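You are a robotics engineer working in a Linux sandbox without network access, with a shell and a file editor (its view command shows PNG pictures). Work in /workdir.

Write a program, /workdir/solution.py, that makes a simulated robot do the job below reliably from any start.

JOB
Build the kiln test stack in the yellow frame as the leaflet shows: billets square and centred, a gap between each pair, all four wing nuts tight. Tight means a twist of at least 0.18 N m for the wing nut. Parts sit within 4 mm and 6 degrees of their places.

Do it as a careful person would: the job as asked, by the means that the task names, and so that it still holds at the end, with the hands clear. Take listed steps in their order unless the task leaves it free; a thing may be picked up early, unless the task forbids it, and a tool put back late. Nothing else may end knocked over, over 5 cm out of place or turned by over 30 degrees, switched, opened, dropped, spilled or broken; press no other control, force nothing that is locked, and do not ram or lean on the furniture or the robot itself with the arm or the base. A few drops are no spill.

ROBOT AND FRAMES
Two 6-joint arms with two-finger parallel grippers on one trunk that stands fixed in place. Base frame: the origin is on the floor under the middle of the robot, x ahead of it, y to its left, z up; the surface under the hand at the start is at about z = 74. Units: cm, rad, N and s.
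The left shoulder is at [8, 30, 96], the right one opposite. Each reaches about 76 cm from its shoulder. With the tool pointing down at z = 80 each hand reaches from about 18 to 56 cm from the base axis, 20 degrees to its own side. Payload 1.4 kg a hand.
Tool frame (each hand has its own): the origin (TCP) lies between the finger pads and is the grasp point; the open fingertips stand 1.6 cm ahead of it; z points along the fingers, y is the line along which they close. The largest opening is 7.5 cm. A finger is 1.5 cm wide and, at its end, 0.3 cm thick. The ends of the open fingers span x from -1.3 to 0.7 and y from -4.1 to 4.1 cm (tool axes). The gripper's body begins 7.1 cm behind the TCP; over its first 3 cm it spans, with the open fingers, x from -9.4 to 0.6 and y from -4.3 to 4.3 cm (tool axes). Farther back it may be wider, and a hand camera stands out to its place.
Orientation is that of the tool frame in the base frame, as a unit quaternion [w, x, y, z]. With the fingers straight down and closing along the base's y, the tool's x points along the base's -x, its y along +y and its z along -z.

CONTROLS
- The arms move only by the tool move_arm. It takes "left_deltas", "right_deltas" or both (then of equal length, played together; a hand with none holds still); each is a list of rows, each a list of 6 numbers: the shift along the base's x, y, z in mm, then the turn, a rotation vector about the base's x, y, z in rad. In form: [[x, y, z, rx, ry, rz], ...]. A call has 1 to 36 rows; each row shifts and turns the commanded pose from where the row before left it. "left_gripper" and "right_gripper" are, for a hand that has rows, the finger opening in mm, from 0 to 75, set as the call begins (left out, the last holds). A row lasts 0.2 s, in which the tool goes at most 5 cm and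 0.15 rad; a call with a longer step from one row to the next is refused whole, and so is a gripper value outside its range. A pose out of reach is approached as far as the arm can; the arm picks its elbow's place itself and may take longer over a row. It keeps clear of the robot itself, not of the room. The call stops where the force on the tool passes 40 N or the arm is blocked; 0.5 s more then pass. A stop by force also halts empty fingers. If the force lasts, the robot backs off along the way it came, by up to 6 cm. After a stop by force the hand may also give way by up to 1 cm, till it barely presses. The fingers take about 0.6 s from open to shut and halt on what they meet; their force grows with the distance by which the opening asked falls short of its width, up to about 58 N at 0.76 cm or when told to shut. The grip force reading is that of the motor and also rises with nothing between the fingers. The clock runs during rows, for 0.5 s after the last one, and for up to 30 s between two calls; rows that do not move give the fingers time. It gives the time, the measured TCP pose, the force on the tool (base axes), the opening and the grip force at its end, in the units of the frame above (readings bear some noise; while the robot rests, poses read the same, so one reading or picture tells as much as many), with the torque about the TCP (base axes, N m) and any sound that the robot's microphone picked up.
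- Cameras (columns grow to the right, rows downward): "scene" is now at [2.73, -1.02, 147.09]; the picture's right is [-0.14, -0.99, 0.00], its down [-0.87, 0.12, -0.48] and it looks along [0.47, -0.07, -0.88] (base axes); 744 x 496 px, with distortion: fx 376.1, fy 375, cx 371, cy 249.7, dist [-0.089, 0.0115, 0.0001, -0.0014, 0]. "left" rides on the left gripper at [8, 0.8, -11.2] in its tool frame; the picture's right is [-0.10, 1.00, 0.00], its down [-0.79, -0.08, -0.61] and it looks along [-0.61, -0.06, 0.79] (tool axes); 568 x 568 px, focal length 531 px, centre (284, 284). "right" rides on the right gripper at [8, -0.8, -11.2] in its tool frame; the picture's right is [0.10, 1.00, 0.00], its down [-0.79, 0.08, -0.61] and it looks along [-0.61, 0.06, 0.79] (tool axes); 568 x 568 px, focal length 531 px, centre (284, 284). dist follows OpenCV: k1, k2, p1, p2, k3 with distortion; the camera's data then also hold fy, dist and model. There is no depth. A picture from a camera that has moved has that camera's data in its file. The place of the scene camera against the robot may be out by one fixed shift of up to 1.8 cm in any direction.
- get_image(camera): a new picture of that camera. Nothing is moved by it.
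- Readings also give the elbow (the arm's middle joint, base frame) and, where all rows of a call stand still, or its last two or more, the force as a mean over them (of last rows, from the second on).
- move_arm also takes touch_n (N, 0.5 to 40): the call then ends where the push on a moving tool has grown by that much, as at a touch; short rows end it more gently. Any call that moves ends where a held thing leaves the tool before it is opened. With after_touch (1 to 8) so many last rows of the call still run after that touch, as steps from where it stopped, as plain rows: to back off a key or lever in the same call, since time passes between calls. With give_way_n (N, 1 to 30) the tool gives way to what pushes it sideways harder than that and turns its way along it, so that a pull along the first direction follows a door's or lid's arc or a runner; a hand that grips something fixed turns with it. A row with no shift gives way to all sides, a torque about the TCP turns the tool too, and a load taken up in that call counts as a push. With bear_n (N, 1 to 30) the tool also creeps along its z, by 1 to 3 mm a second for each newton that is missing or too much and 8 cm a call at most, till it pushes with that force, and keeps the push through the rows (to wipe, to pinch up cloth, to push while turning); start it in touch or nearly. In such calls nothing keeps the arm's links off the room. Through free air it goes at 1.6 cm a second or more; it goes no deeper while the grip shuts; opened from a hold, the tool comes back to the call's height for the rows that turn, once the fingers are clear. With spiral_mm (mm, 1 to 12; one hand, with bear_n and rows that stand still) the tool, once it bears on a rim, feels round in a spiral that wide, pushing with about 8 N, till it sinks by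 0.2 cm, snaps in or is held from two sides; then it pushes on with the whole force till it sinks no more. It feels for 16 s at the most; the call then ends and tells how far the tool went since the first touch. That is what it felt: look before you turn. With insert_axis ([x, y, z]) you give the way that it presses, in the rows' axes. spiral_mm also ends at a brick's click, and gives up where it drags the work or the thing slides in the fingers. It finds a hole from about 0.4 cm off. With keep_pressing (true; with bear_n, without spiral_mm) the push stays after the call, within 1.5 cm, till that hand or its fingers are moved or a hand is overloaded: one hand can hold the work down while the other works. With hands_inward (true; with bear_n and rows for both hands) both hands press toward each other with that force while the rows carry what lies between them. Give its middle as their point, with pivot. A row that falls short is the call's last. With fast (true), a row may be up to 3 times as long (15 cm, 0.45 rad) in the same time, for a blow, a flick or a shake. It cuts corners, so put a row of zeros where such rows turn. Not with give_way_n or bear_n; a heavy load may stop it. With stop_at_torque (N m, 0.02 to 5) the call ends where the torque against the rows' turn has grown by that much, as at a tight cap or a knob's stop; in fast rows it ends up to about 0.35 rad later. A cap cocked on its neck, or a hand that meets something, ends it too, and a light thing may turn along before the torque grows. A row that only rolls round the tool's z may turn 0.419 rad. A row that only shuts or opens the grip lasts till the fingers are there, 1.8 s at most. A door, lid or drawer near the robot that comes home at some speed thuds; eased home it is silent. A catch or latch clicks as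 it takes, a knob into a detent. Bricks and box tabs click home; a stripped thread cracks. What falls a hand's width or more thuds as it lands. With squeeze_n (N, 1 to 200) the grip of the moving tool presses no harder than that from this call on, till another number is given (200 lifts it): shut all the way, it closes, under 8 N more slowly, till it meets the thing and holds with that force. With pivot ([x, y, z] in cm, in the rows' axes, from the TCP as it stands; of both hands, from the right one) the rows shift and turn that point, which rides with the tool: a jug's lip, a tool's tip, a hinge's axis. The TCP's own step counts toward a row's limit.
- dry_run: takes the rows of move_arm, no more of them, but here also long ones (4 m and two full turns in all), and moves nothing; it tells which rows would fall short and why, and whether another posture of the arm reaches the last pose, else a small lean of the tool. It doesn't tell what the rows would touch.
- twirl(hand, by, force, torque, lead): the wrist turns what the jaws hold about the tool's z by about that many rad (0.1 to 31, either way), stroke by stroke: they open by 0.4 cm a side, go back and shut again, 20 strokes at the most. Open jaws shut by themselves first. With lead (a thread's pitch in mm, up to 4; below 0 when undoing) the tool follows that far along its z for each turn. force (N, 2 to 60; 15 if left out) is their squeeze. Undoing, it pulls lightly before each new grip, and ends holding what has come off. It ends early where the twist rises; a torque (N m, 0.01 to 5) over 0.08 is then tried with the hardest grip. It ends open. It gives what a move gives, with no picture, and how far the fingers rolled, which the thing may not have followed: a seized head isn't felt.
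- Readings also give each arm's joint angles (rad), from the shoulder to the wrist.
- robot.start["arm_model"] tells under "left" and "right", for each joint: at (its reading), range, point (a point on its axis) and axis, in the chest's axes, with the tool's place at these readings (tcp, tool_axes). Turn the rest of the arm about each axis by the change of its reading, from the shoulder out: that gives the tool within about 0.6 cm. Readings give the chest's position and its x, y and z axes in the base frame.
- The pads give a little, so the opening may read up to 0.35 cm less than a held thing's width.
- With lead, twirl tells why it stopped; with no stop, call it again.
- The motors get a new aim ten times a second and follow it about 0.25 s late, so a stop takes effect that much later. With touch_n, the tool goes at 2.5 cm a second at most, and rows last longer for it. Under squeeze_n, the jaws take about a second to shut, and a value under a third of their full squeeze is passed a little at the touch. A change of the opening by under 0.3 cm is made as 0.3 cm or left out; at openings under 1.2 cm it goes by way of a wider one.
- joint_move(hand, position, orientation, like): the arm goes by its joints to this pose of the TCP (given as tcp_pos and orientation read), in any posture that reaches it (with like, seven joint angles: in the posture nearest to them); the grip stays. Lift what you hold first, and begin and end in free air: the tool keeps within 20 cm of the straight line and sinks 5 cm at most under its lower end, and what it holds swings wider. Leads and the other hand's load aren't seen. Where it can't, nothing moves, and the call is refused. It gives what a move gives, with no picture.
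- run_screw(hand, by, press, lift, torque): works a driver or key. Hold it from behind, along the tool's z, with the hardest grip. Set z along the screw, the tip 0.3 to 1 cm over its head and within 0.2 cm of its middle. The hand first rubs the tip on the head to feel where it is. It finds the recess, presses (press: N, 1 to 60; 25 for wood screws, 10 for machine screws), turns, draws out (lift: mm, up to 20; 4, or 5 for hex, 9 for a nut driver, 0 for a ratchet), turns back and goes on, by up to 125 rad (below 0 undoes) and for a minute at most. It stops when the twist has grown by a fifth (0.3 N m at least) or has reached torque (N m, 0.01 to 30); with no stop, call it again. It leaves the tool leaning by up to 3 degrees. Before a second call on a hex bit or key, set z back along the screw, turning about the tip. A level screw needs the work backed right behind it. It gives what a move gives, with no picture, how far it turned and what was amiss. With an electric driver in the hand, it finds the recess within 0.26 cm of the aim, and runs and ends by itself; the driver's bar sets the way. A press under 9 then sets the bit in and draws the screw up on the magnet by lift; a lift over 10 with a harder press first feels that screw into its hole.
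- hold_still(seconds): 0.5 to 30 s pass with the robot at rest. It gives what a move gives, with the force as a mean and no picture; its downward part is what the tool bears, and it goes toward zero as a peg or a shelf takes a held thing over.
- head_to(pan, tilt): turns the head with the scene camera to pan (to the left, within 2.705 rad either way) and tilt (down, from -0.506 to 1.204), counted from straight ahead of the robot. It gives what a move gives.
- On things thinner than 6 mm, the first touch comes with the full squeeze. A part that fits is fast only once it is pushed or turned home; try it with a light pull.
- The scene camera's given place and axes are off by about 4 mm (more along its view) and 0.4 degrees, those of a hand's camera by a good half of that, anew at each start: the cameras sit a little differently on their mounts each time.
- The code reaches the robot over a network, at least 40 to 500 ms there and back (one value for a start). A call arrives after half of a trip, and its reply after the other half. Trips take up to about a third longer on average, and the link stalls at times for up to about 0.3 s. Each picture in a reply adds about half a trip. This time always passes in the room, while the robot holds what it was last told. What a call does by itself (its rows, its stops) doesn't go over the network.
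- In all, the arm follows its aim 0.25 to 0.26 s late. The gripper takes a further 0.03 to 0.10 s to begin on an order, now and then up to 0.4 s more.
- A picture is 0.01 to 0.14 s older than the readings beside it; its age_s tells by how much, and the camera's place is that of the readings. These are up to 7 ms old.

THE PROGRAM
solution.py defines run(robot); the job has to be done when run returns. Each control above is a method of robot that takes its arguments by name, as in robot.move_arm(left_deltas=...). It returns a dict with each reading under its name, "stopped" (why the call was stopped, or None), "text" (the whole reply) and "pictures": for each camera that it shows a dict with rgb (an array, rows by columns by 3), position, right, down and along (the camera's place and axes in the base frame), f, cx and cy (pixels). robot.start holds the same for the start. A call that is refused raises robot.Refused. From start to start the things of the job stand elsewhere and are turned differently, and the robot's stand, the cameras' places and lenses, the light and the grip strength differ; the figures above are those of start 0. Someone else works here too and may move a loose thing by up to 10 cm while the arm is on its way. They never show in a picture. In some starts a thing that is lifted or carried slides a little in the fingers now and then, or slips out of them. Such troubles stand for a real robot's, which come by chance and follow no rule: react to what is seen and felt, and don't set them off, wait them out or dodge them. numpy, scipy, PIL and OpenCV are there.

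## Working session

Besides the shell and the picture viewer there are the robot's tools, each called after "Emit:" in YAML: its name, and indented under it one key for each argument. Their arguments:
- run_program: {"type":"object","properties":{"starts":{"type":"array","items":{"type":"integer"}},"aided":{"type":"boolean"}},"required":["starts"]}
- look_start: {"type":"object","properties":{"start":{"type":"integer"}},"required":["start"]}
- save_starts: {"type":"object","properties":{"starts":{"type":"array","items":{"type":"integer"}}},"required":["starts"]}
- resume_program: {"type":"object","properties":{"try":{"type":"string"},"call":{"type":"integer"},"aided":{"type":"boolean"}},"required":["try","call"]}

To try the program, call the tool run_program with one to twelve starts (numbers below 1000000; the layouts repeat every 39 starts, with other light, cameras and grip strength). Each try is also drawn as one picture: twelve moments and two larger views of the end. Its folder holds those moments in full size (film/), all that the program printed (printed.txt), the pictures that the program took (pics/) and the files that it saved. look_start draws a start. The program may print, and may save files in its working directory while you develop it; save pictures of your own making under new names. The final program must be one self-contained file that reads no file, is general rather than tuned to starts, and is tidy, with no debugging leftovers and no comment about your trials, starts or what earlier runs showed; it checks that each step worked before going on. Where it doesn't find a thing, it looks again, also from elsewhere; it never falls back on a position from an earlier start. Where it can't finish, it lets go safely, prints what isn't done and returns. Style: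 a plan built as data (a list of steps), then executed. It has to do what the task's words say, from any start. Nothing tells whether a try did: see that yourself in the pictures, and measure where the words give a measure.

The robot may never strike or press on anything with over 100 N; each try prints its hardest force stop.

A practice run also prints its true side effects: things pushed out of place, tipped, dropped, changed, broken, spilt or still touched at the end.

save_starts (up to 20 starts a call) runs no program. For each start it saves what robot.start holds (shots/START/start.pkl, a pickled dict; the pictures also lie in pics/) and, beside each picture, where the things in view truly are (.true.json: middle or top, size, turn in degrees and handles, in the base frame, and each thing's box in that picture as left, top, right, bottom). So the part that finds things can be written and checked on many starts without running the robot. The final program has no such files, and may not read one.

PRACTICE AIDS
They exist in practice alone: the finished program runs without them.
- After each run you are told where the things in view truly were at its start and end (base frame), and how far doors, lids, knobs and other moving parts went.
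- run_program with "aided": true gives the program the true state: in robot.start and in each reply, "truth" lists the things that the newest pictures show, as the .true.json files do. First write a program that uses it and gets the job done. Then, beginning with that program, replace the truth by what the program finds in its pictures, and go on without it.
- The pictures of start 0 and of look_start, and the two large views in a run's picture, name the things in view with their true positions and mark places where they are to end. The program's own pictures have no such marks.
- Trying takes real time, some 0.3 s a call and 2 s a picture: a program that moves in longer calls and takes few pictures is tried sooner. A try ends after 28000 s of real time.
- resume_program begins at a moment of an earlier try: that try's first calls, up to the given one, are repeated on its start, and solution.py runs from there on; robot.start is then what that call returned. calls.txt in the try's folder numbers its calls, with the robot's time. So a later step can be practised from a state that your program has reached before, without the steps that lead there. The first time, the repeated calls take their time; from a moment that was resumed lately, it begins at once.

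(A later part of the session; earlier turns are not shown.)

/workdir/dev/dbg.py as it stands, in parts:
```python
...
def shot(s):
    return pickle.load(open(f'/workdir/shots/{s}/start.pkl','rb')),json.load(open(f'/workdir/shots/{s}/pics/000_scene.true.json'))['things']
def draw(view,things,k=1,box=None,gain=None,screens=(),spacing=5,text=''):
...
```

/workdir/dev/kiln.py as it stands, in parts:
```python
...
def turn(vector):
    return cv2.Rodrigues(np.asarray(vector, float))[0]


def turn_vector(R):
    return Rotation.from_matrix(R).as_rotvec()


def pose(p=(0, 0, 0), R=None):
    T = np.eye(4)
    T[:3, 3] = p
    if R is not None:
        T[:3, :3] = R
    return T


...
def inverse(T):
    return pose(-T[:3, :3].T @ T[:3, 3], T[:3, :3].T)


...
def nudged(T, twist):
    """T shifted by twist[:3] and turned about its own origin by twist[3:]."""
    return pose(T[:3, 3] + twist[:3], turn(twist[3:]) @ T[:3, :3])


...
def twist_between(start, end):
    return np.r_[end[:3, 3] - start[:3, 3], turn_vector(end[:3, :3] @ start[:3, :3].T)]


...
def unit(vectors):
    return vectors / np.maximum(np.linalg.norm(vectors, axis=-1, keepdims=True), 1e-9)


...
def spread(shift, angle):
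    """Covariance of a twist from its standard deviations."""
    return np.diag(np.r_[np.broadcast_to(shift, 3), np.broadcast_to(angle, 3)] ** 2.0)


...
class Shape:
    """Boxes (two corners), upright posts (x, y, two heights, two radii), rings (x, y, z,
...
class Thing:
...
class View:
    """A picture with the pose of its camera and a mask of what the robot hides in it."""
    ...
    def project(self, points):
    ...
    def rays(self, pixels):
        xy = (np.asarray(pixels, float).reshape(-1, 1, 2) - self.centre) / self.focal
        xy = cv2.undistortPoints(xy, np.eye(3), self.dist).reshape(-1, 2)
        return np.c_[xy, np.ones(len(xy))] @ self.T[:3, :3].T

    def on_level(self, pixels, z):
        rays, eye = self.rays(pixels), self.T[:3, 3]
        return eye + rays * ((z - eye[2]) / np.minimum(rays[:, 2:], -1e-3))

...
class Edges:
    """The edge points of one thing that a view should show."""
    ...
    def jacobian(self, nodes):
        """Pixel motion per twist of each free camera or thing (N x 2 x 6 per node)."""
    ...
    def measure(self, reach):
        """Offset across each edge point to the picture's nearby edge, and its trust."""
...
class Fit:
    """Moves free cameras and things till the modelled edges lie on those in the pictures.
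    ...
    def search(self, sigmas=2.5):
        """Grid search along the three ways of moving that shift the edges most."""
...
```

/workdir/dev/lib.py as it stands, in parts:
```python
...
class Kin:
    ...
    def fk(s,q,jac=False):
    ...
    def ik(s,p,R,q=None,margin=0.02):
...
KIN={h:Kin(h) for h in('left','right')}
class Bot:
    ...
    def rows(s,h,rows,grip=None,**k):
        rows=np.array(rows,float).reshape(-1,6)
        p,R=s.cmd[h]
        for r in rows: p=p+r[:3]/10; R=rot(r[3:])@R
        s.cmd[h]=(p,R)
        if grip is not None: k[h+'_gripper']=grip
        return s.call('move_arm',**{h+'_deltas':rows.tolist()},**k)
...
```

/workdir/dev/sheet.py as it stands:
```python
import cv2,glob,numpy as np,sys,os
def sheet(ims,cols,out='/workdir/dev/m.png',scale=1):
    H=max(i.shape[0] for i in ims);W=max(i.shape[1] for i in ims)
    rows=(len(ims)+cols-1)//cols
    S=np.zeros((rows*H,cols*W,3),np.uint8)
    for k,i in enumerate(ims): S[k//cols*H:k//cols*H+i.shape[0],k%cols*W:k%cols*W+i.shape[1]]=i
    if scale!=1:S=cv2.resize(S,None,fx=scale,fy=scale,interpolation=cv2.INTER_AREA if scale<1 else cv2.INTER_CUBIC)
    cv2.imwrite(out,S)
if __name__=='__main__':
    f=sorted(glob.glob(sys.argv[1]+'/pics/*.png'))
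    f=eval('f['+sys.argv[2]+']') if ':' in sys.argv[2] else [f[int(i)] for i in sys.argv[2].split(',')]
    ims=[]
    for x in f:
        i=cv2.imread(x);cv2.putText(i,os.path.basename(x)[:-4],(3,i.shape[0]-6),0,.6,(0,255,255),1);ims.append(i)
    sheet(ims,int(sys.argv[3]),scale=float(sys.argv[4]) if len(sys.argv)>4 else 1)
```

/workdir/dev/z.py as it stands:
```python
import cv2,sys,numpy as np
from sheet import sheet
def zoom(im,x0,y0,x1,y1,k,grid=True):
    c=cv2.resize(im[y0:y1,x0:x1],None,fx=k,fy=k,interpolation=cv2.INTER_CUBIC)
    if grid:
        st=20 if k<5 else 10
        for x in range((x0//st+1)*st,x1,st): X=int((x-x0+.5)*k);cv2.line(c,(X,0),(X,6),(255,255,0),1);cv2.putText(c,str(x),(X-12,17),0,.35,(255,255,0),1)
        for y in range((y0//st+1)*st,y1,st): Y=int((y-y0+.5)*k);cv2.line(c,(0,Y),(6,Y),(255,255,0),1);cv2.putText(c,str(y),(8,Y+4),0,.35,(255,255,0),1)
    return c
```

View /workdir/dev/m.png

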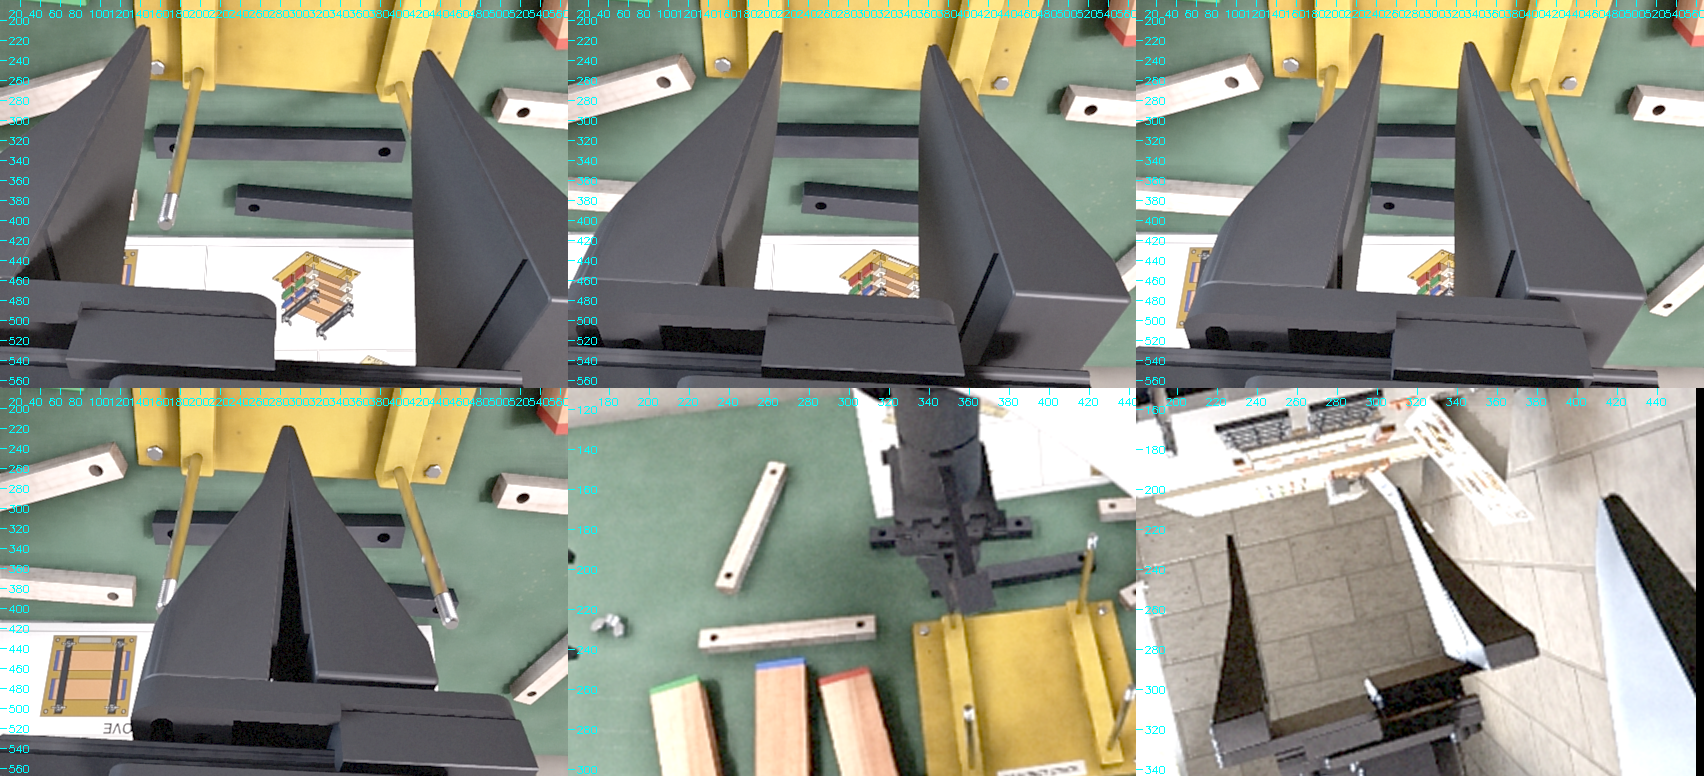

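```bash
cd /workdir/dev; cat > t8.py <<'E'
from dbg import *
from z import zoom
L=pickle.load(open('../runs/008_start0/log.pkl','rb'))
P=[(k['camera'],r['pictures'][k['camera']],r['reading']) for n,k,r,c in L if n=='get_image']
def Tof(rd,h): return pose(rd[h+'_tcp_pos'],Rotation.from_quat(np.roll(rd[h+'_orientation'],-1)).as_matrix())
MM={}
for h in('left','right'):
    Ms=[inverse(Tof(p[2],h))@View(p[1]).T for p in P if p[0]==h]
    MM[h]=pose(np.mean([m[:3,3] for m in Ms],0),Rotation.from_matrix([m[:3,:3] for m in Ms]).mean().as_matrix())
    print(h,MM[h][:3,3].round(3).tolist(),turn_vector(MM[h][:3,:3]).round(4).tolist())
pickle.dump(MM,open('MM.pkl','wb'))
# mean tip positions over starts, from gradient-average after alignment
for h in('left','right'):
    T=[]
    for s in range(39):
        S,_=shot(s); im=S['pictures'][h]['rgb'].astype(np.float32)
        T.append(im)
    T=np.array(T); m=np.median(np.log(T+5).mean(3),0)
    cv2.imwrite(f'med_{h}.png',np.clip((m-2)*80,0,255).astype(np.uint8))
R=[p for p in P if p[0]=='right'][22:28]
v=View(R[0][1]); v.T=MM['right']
def tri(obs,side):
    A=[];b=[]
    for w,uv in obs:
        d=unit(v.rays([uv])[0]); Q=np.eye(3)-np.outer(d,d); A.append(Q); b.append(Q@(v.T[:3,3]-Y*side*w/2))
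    return np.linalg.lstsq(np.vstack(A),np.concatenate(b),rcond=None)[0]
for n,side,o in(('tip+',1,[(7.5,(428,230)),(4,(365,225)),(2.21,(333,222))]),('tip-',-1,[(7.5,(145,205)),(4,(209,212)),(2.21,(243,214))]),
  ('base out',1,[(4,(563,478)),(2.21,(508,477)),(0,(438,477))]),('base in',1,[(7.5,(550,478)),(4,(447,474)),(2.21,(391,472)),(0,(318,464))]),
  ('out far',1,[(4,(547,440)),(2.21,(497,440)),(0,(428,440))]),('out knee',1,[(7.5,(470,300)),(4,(400,297)),(0,(322,290))]),
  ('in knee',1,[(7.5,(413,265)),(4,(352,258)),(2.21,(321,255))]),('in front',1,[(7.5,(415,480)),(4,(352,476)),(2.21,(320,474))]),
  ('rack',-1,[(7.5,(262,475)),(4,(371,480)),(2.21,(430,482)),(0,(500,487))])):
    print(n,tri(o,side))
g=lambda im:np.clip(255*(im[...,::-1]/255.)**.55*1.15,0,255).astype(np.uint8)
k=[i for i,p in enumerate(P) if p[0]=='scene'][-1]-1
lp,rd=P[k][1],P[k][2]; vv=View(lp); vv.T=inverse(Tof(rd,'right'))@vv.T
def on_y(uv): r=vv.rays([uv])[0]; return vv.T[:3,3]-r*vv.T[1,3]/r[1]
for uv in((248,142),(266,138),(285,160),(320,185),(360,197),(397,199),(405,245),(272,235),(276,262),(308,268),(381,252),(320,320),(392,310),(335,383),(403,370),(178,345),(183,325),(195,313),(212,322),(205,348),(315,305)): print(uv,on_y(uv)[[0,2]],end='; ')
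sheet([zoom(g(lp['rgb']),160,110,460,400,2),zoom(cv2.imread('med_right.png'),100,180,480,330,2)],2)
E
python3 t8.py
```

```text
left [7.879, 0.775, -11.124] [-0.497, -0.5485, 1.6029]
right [7.928, -0.771, -11.225] [-0.5333, -0.485, 1.4162]
tip+ [0.55 0.18 1.24]
tip- [ 0.47 -0.07  1.4 ]
base out [ 0.9   2.28 -6.57]
base in [ 0.69  0.49 -6.42]
out far [ 1.02  2.24 -5.98]
out knee [-0.11  0.95 -0.94]
in knee [-0.46 -0.02  1.03]
in front [-4.9   0.36 -2.96]
rack [ 0.65  3.33 -6.59]
(248, 142) [0.96 1.53]; (266, 138) [-0.42  1.61]; (285, 160) [-1.57 -0.21]; (320, 185) [-3.9  -2.47]; (360, 197) [-6.78 -3.84]; (397, 199) [-9.57 -4.45]; (405, 245) [-9.7  -8.03]; (272, 235) [ 0.32 -5.61]; (276, 262) [ 0.35 -7.7 ]; (308, 268) [-2.01 -8.56]; (381, 252) [-7.78 -8.26]; (320, 320) [ -2.3  -12.74]; (392, 310) [ -8.  -12.9]; (335, 383) [ -2.7  -17.95]; (403, 370) [ -8.2  -17.82]; (178, 345) [  8.94 -12.84]; (183, 325) [  8.27 -11.35]; (195, 313) [  7.18 -10.58]; (212, 322) [  6.02 -11.49]; (205, 348) [  6.91 -13.43]; (315, 305) [ -2.1  -11.51]; 
```

View /workdir/dev/m.png

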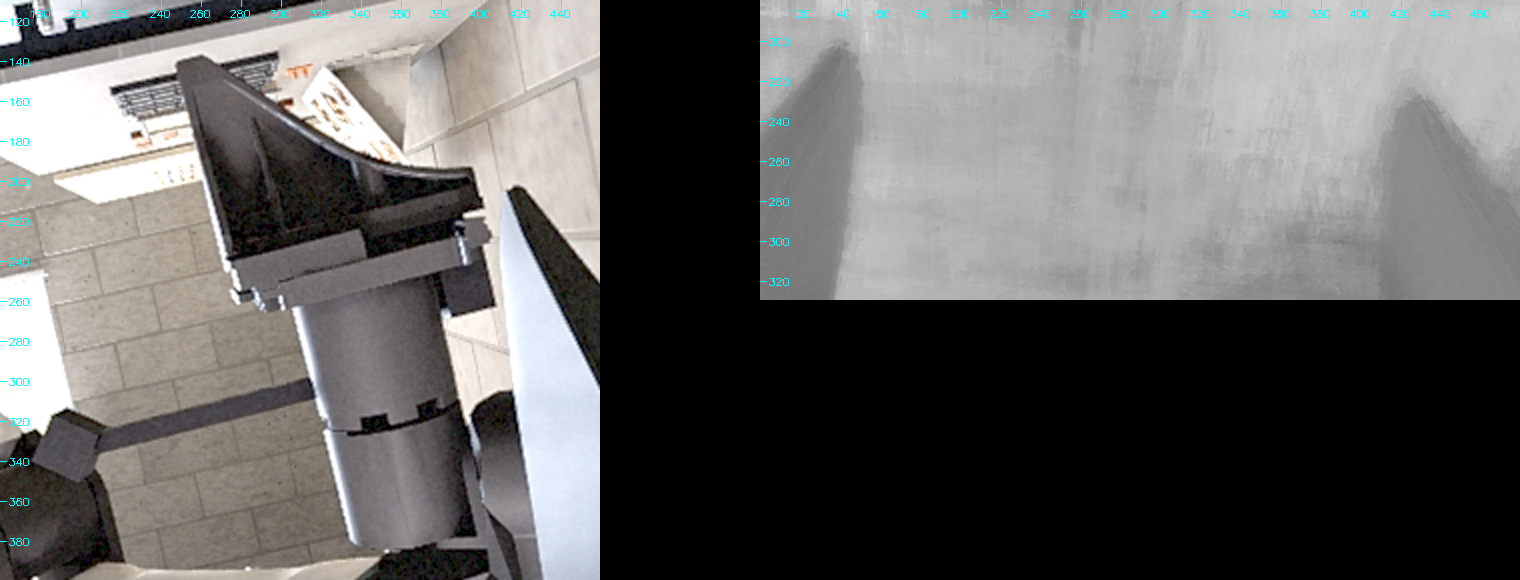

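```bash
cd /workdir/dev; cat > t9.py <<'E'
from dbg import *
from z import zoom
def Tof(rd,h): return pose(rd[h+'_tcp_pos'],Rotation.from_quat(np.roll(rd[h+'_orientation'],-1)).as_matrix())
for h in('left','right'):
    Ms=[];ims=[]
    for s in range(39):
        S,_=shot(s); m=S['arm_model'][h]; Ms.append(inverse(Tof(S,h))@View(S['pictures'][h]).T)
    p=np.array([m[:3,3] for m in Ms]); r=np.array([turn_vector(m[:3,:3]) for m in Ms])
    print(h,p.mean(0).round(3).tolist(),p.std(0),r.mean(0).round(4).tolist(),np.degrees(r.std(0)))
ims=[]
for s in (0,1,3,6,7,8,9,10):
    im=shot(s)[0]['pictures']['right']['rgb']; im=np.clip(255*(im[...,::-1]/255.)**.55*1.15,0,255).astype(np.uint8)
    ims.append(np.vstack([zoom(im,115,185,175,260,3),zoom(im,395,210,455,285,3)]))
sheet(ims,8)
E
python3 t9.py
```

```text
left [7.955, 0.781, -11.153] [0.09 0.09 0.01] [-0.4963, -0.5473, 1.6017] [0.07 0.09 0.05]
right [7.957, -0.783, -11.235] [0.03 0.02 0.02] [-0.5336, -0.4836, 1.4155] [0.08 0.07 0.07]
```

View /workdir/dev/m.png

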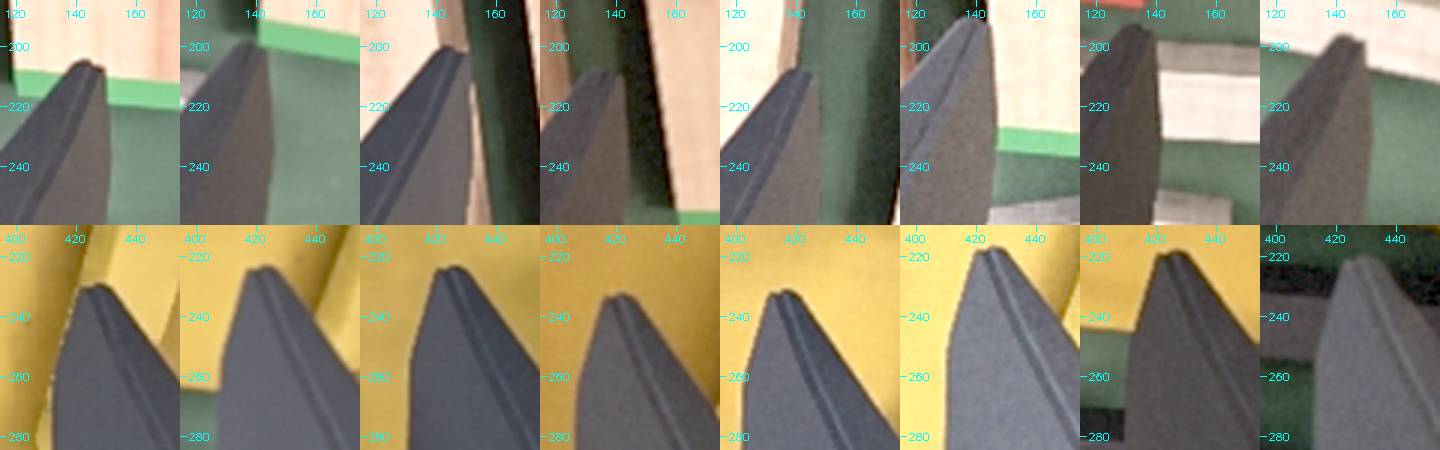

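```bash
cd /workdir/dev; cat > t10.py <<'E'
from dbg import *
MM={'left':pose((7.96,.78,-11.2),turn((-0.4963,-0.5473,1.6017))),'right':pose((7.96,-.78,-11.2),turn((-0.5336,-0.4836,1.4155)))}
class Fing(Shape):
    def __init__(s,Vx,w): Shape.__init__(s); s.V=Vx;s.w=w
    def outline(s,eye,step):
        P=[];T=[]
        for side in(-1,1):
            V=(s.V+Y*s.w/2)*[1,side,1]
            for (i,j,n) in((0,1,3),(0,2,7),(2,3,10),(1,4,16),(3,5,8)):
                if (i,j)==(0,2) and eye[1]*side>s.w/2-.3: continue
                if j in(3,5) and s.w<2: continue
                a,b=V[i],V[j]; P.append(a+(b-a)*((np.arange(n)+.5)/n)[:,None]);T.append(np.tile(unit(b-a),(n,1)))
        return np.vstack(P),np.vstack(T)
Vx=np.array([(.65,0,1.55),(.65,.3,1.5),(-.45,0,1.55),(-1.5,.05,-.2),(.65,.8,-.8),(-3.9,.25,-2.4)]);V0=Vx.copy()
G=[]
for s in range(39):
    S,_=shot(s)
    for h in MM: G.append([h,MM[h].copy(),[(View(S['pictures'][h]),7.5)]])
for s in(0,4):
    L=pickle.load(open(f'../runs/008_start{s}/log.pkl','rb'))
    P=[(k['camera'],r['pictures'][k['camera']],r['reading']) for n,k,r,c in L if n=='get_image']
    for i,h in enumerate(MM): G[2*s+i][2]+=[(View(p[1]),p[2][h+'_width']) for p in P if p[0]==h][18:28]*3
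for g in G:
    v,w=g[2][0]; v.T=g[1]; Fit([v],[Thing('f',Fing(Vx,w),pose())],{v:spread(.13,.004)}).search(); g[1]=v.T
from scipy.spatial import cKDTree
for reach in(5,4,3,3,2,2,1.5,1.5):
    n=18+6*len(G); H=np.zeros((n,n)); b=np.zeros(n); al=[]
    for gi,g in enumerate(G):
        for v,w in g[2]:
            v.T=g[1]; e=Edges(v,Thing('f',Fing(Vx,w),pose()),[]); o,tr=e.measure(reach); al.append(o[tr>.3])
            A=np.einsum('ni,nij->nj',e.across,e.jacobian([v])); B=[]
            for k in range(18):
                d=np.zeros(18);d[k]=1e-4; P=Fing(Vx+d.reshape(6,3),w).outline(v.T[:3,3],0)[0]
                dd,i=cKDTree(P).query(e.points); B.append(np.einsum('ni,nij,nj->n',e.across,e.motion,(P[i]-e.points)/1e-4))
            A=np.c_[np.array(B).T,A]; idx=np.r_[0:18,18+6*gi:24+6*gi]; wt=tr/(1+(o/reach*2)**2)**2
            H[np.ix_(idx,idx)]+=A.T@(A*wt[:,None]); b[idx]+=A.T@(wt*o)
    sig=np.r_[[.3,.1,.3]*6,np.tile([.13]*3+[.004]*3,len(G))]; mv=np.r_[(Vx-V0).ravel(),np.concatenate([twist_between(MM[g[0]],g[1]) for g in G])]
    st=np.linalg.solve(H+np.diag(sig**-2.),b-mv/sig**2); Vx=Vx+st[:18].reshape(6,3)
    for g,t in zip(G,st[18:].reshape(-1,6)): g[1]=nudged(g[1],t)
    print(np.median(abs(np.concatenate(al))).round(2),end=' ')
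print(Vx.round(2).tolist())
for h in MM:
    t=np.array([twist_between(MM[h],g[1]) for g in G if g[0]==h]);print(h,t.mean(0),t.std(0))
for i in(0,1,8,9): print(G[i][0],twist_between(MM[G[i][0]],G[i][1]))
ims=[]
for gi,k in((1,0),(1,8),(1,10),(8,7)):
    v,w=G[gi][2][k]; v.T=G[gi][1]; ims.append(draw(v,[Thing('f',Fing(Vx,w),pose())],2,(100,190,480,370)))
sheet(ims,2)
E
python3 t10.py
```

```text
1.4 0.4 0.18 0.16 0.16 0.15 0.15 0.15 [[0.57, 0.01, 1.48], [0.65, 0.26, 1.49], [-0.47, 0.01, 1.47], [-1.73, 0.0, 0.05], [0.64, 0.71, -0.95], [-3.94, 0.15, -2.42]]
left [ 0.01  0.01 -0.02 -0.   -0.    0.  ] [0.19 0.12 0.23 0.   0.   0.  ]
right [-0.01 -0.01  0.02  0.    0.   -0.  ] [0.19 0.1  0.22 0.   0.   0.  ]
left [ 0.33  0.14 -0.51  0.   -0.   -0.  ]
right [ 0.11 -0.08  0.01  0.    0.   -0.  ]
left [-0.31 -0.18  0.15 -0.   -0.   -0.  ]
right [ 0.    0.03 -0.38  0.    0.   -0.  ]
```

View /workdir/dev/m.png

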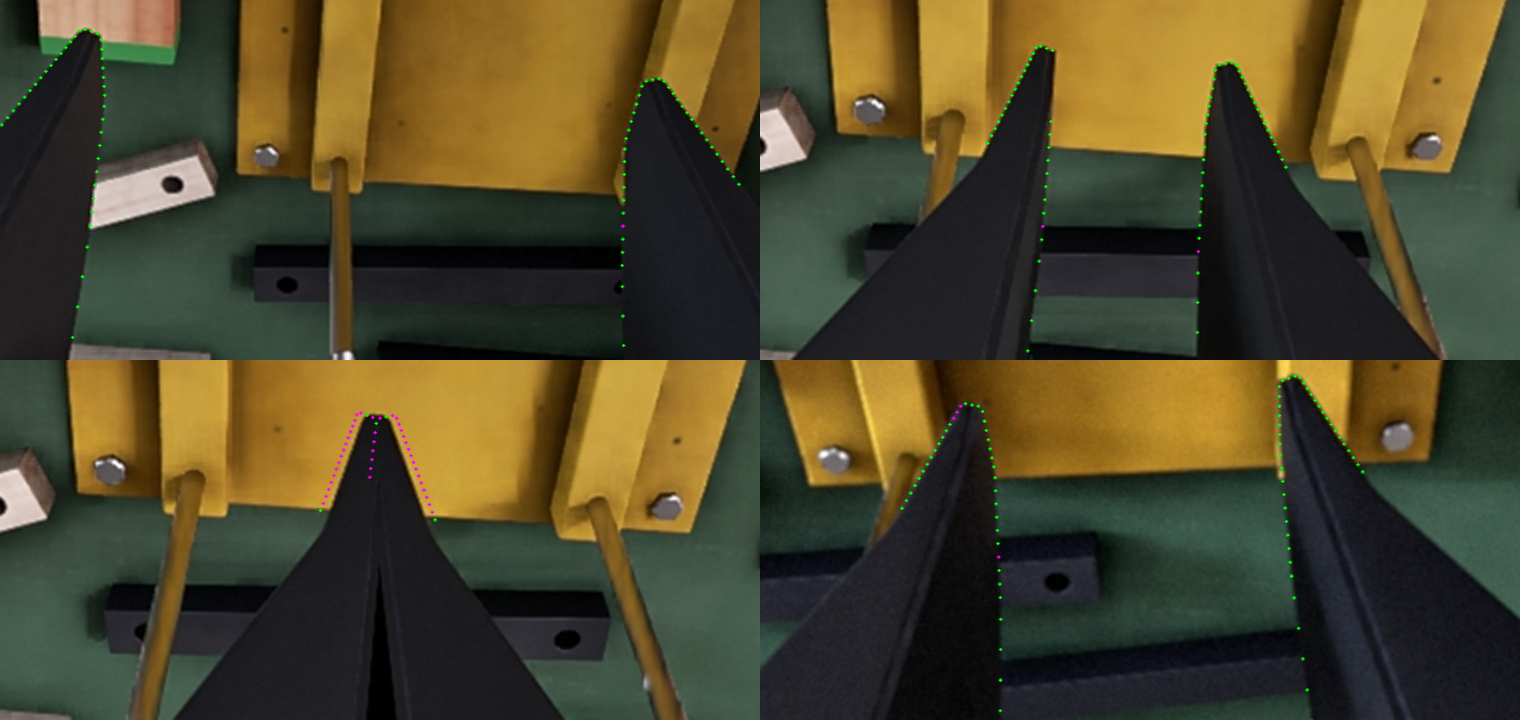

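```bash
cd /workdir/dev; cat > t11.py <<'E'
from dbg import *
from lib import KIN,J
for s in(0,4):
  L=pickle.load(open(f'../runs/008_start{s}/log.pkl','rb'))
  for h in('left','right'):
    k=KIN[h];rows=[];prev=None
    for n,kw,r,c in L:
        if n!='move_arm' or h+'_deltas' not in kw: continue
        if 'reach' in r['text']: break
        q=np.array(r[h+'_joint angles'])[J]; qc,e=k.ik(*c[h],q)
        d=np.array(kw[h+'_deltas'][0]); pb,Rb=c[h][0]-d[:3]/10,turn(-d[3:])@c[h][1]; qb,_=k.ik(pb,Rb,q)
        p,R,Jm,P=k.fk(q,True); com=p+R@[-4.4,0,-11]; g=np.array([np.cross(com-P[i],-Z)@Jm[3:,i] for i in range(6)])/30
        rows.append((qc-q,qc-qb,g))
    lag,dq,g=(np.array(x) for x in zip(*rows)); o=''
    for i in range(6):
        m=abs(dq[:,i])>.015; A=np.c_[np.sign(dq[m,i]),np.ones(m.sum()),g[m,i]]; x=np.linalg.lstsq(np.r_[A,[[0,0,.3]]],np.r_[lag[m,i],0],rcond=None)[0]
        o+=' | b %.1f c %.1f g %.1f sd %.1f'%(*(x*1e3),np.std(lag[m,i]-A@x)*1e3)
    print(s,h[0],o)
S,_=shot(0); v=View(S['pictures']['scene'])
for z in(86,88,90,92): print(z,v.on_level([(75,395),(620,333),(660,472)],z)[:,:2].ravel())
V=pickle.load(open('V.pkl','rb'))
for z in(86,88,90,92): print(z,V[3].on_level([(470,5),(392,530)],z)[:,:2].ravel(),V[3].on_level([(506,146),(412,400)],z)[:,:2].ravel())
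ims=[]
for s in(3,9,12,4):
    S,_=shot(s); v=View(S['pictures']['scene']); im=draw(v,[])
    for z,c in((88,(0,0,255)),):
        for x in(10,15,20):
            for u in v.project(np.array([[x,y,z] for y in np.arange(-40,41,2.)])): cv2.circle(im,tuple(u.astype(int)),1,c,-1)
    ims.append(im[200:])
sheet(ims,2,scale=.8)
E
python3 t11.py
```

```text
0 l  | b 1.4 c 3.4 g 0.0 sd 4.3 | b 11.1 c 0.6 g 1.1 sd 4.9 | b 8.7 c 8.1 g -19.2 sd 8.9 | b 7.0 c 4.8 g 14.9 sd 5.8 | b 8.0 c 2.6 g -2.3 sd 3.1 | b 5.6 c 2.6 g -0.0 sd 5.1
0 r  | b 3.8 c 2.9 g 0.0 sd 2.8 | b 10.5 c -5.0 g 3.3 sd 5.4 | b 9.9 c -4.1 g 5.7 sd 6.5 | b 2.8 c 0.3 g -2.9 sd 5.4 | b 7.2 c 1.6 g 3.9 sd 2.1 | b 4.0 c 2.3 g -0.0 sd 3.2
4 l  | b 4.3 c 1.0 g 0.0 sd 5.4 | b 7.4 c -5.2 g 3.7 sd 4.2 | b 7.2 c -24.3 g 28.8 sd 6.5 | b 3.8 c 1.2 g -14.8 sd 6.5 | b 5.2 c -0.7 g -6.7 sd 2.0 | b 5.1 c -1.7 g 0.0 sd 5.2
4 r  | b 4.4 c 0.5 g 0.0 sd 4.5 | b 10.7 c 2.9 g -10.1 sd 5.1 | b 9.0 c 23.1 g -20.7 sd 9.1 | b 4.0 c -3.2 g 10.1 sd 5.0 | b 6.2 c 0.7 g -2.2 sd 3.0 | b 5.4 c 3.8 g -0.0 sd 4.3
86 [ 15.49  45.32  13.28 -45.86  -8.22 -43.38]
88 [ 15.07  43.8   12.94 -44.39  -7.86 -41.99]
90 [ 14.65  42.28  12.59 -42.92  -7.5  -40.61]
92 [ 14.23  40.77  12.25 -41.45  -7.14 -39.22]
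86 [ 26.18 -14.87  24.64  22.86] [23.45 -9.35 25.24  7.14]
88 [ 26.9  -15.22  25.51  18.99] [ 24.43 -10.21  26.05   4.74]
90 [ 27.62 -15.57  26.37  15.13] [ 25.41 -11.07  26.86   2.35]
92 [ 28.35 -15.91  27.24  11.27] [ 26.38 -11.93  27.67  -0.05]
```

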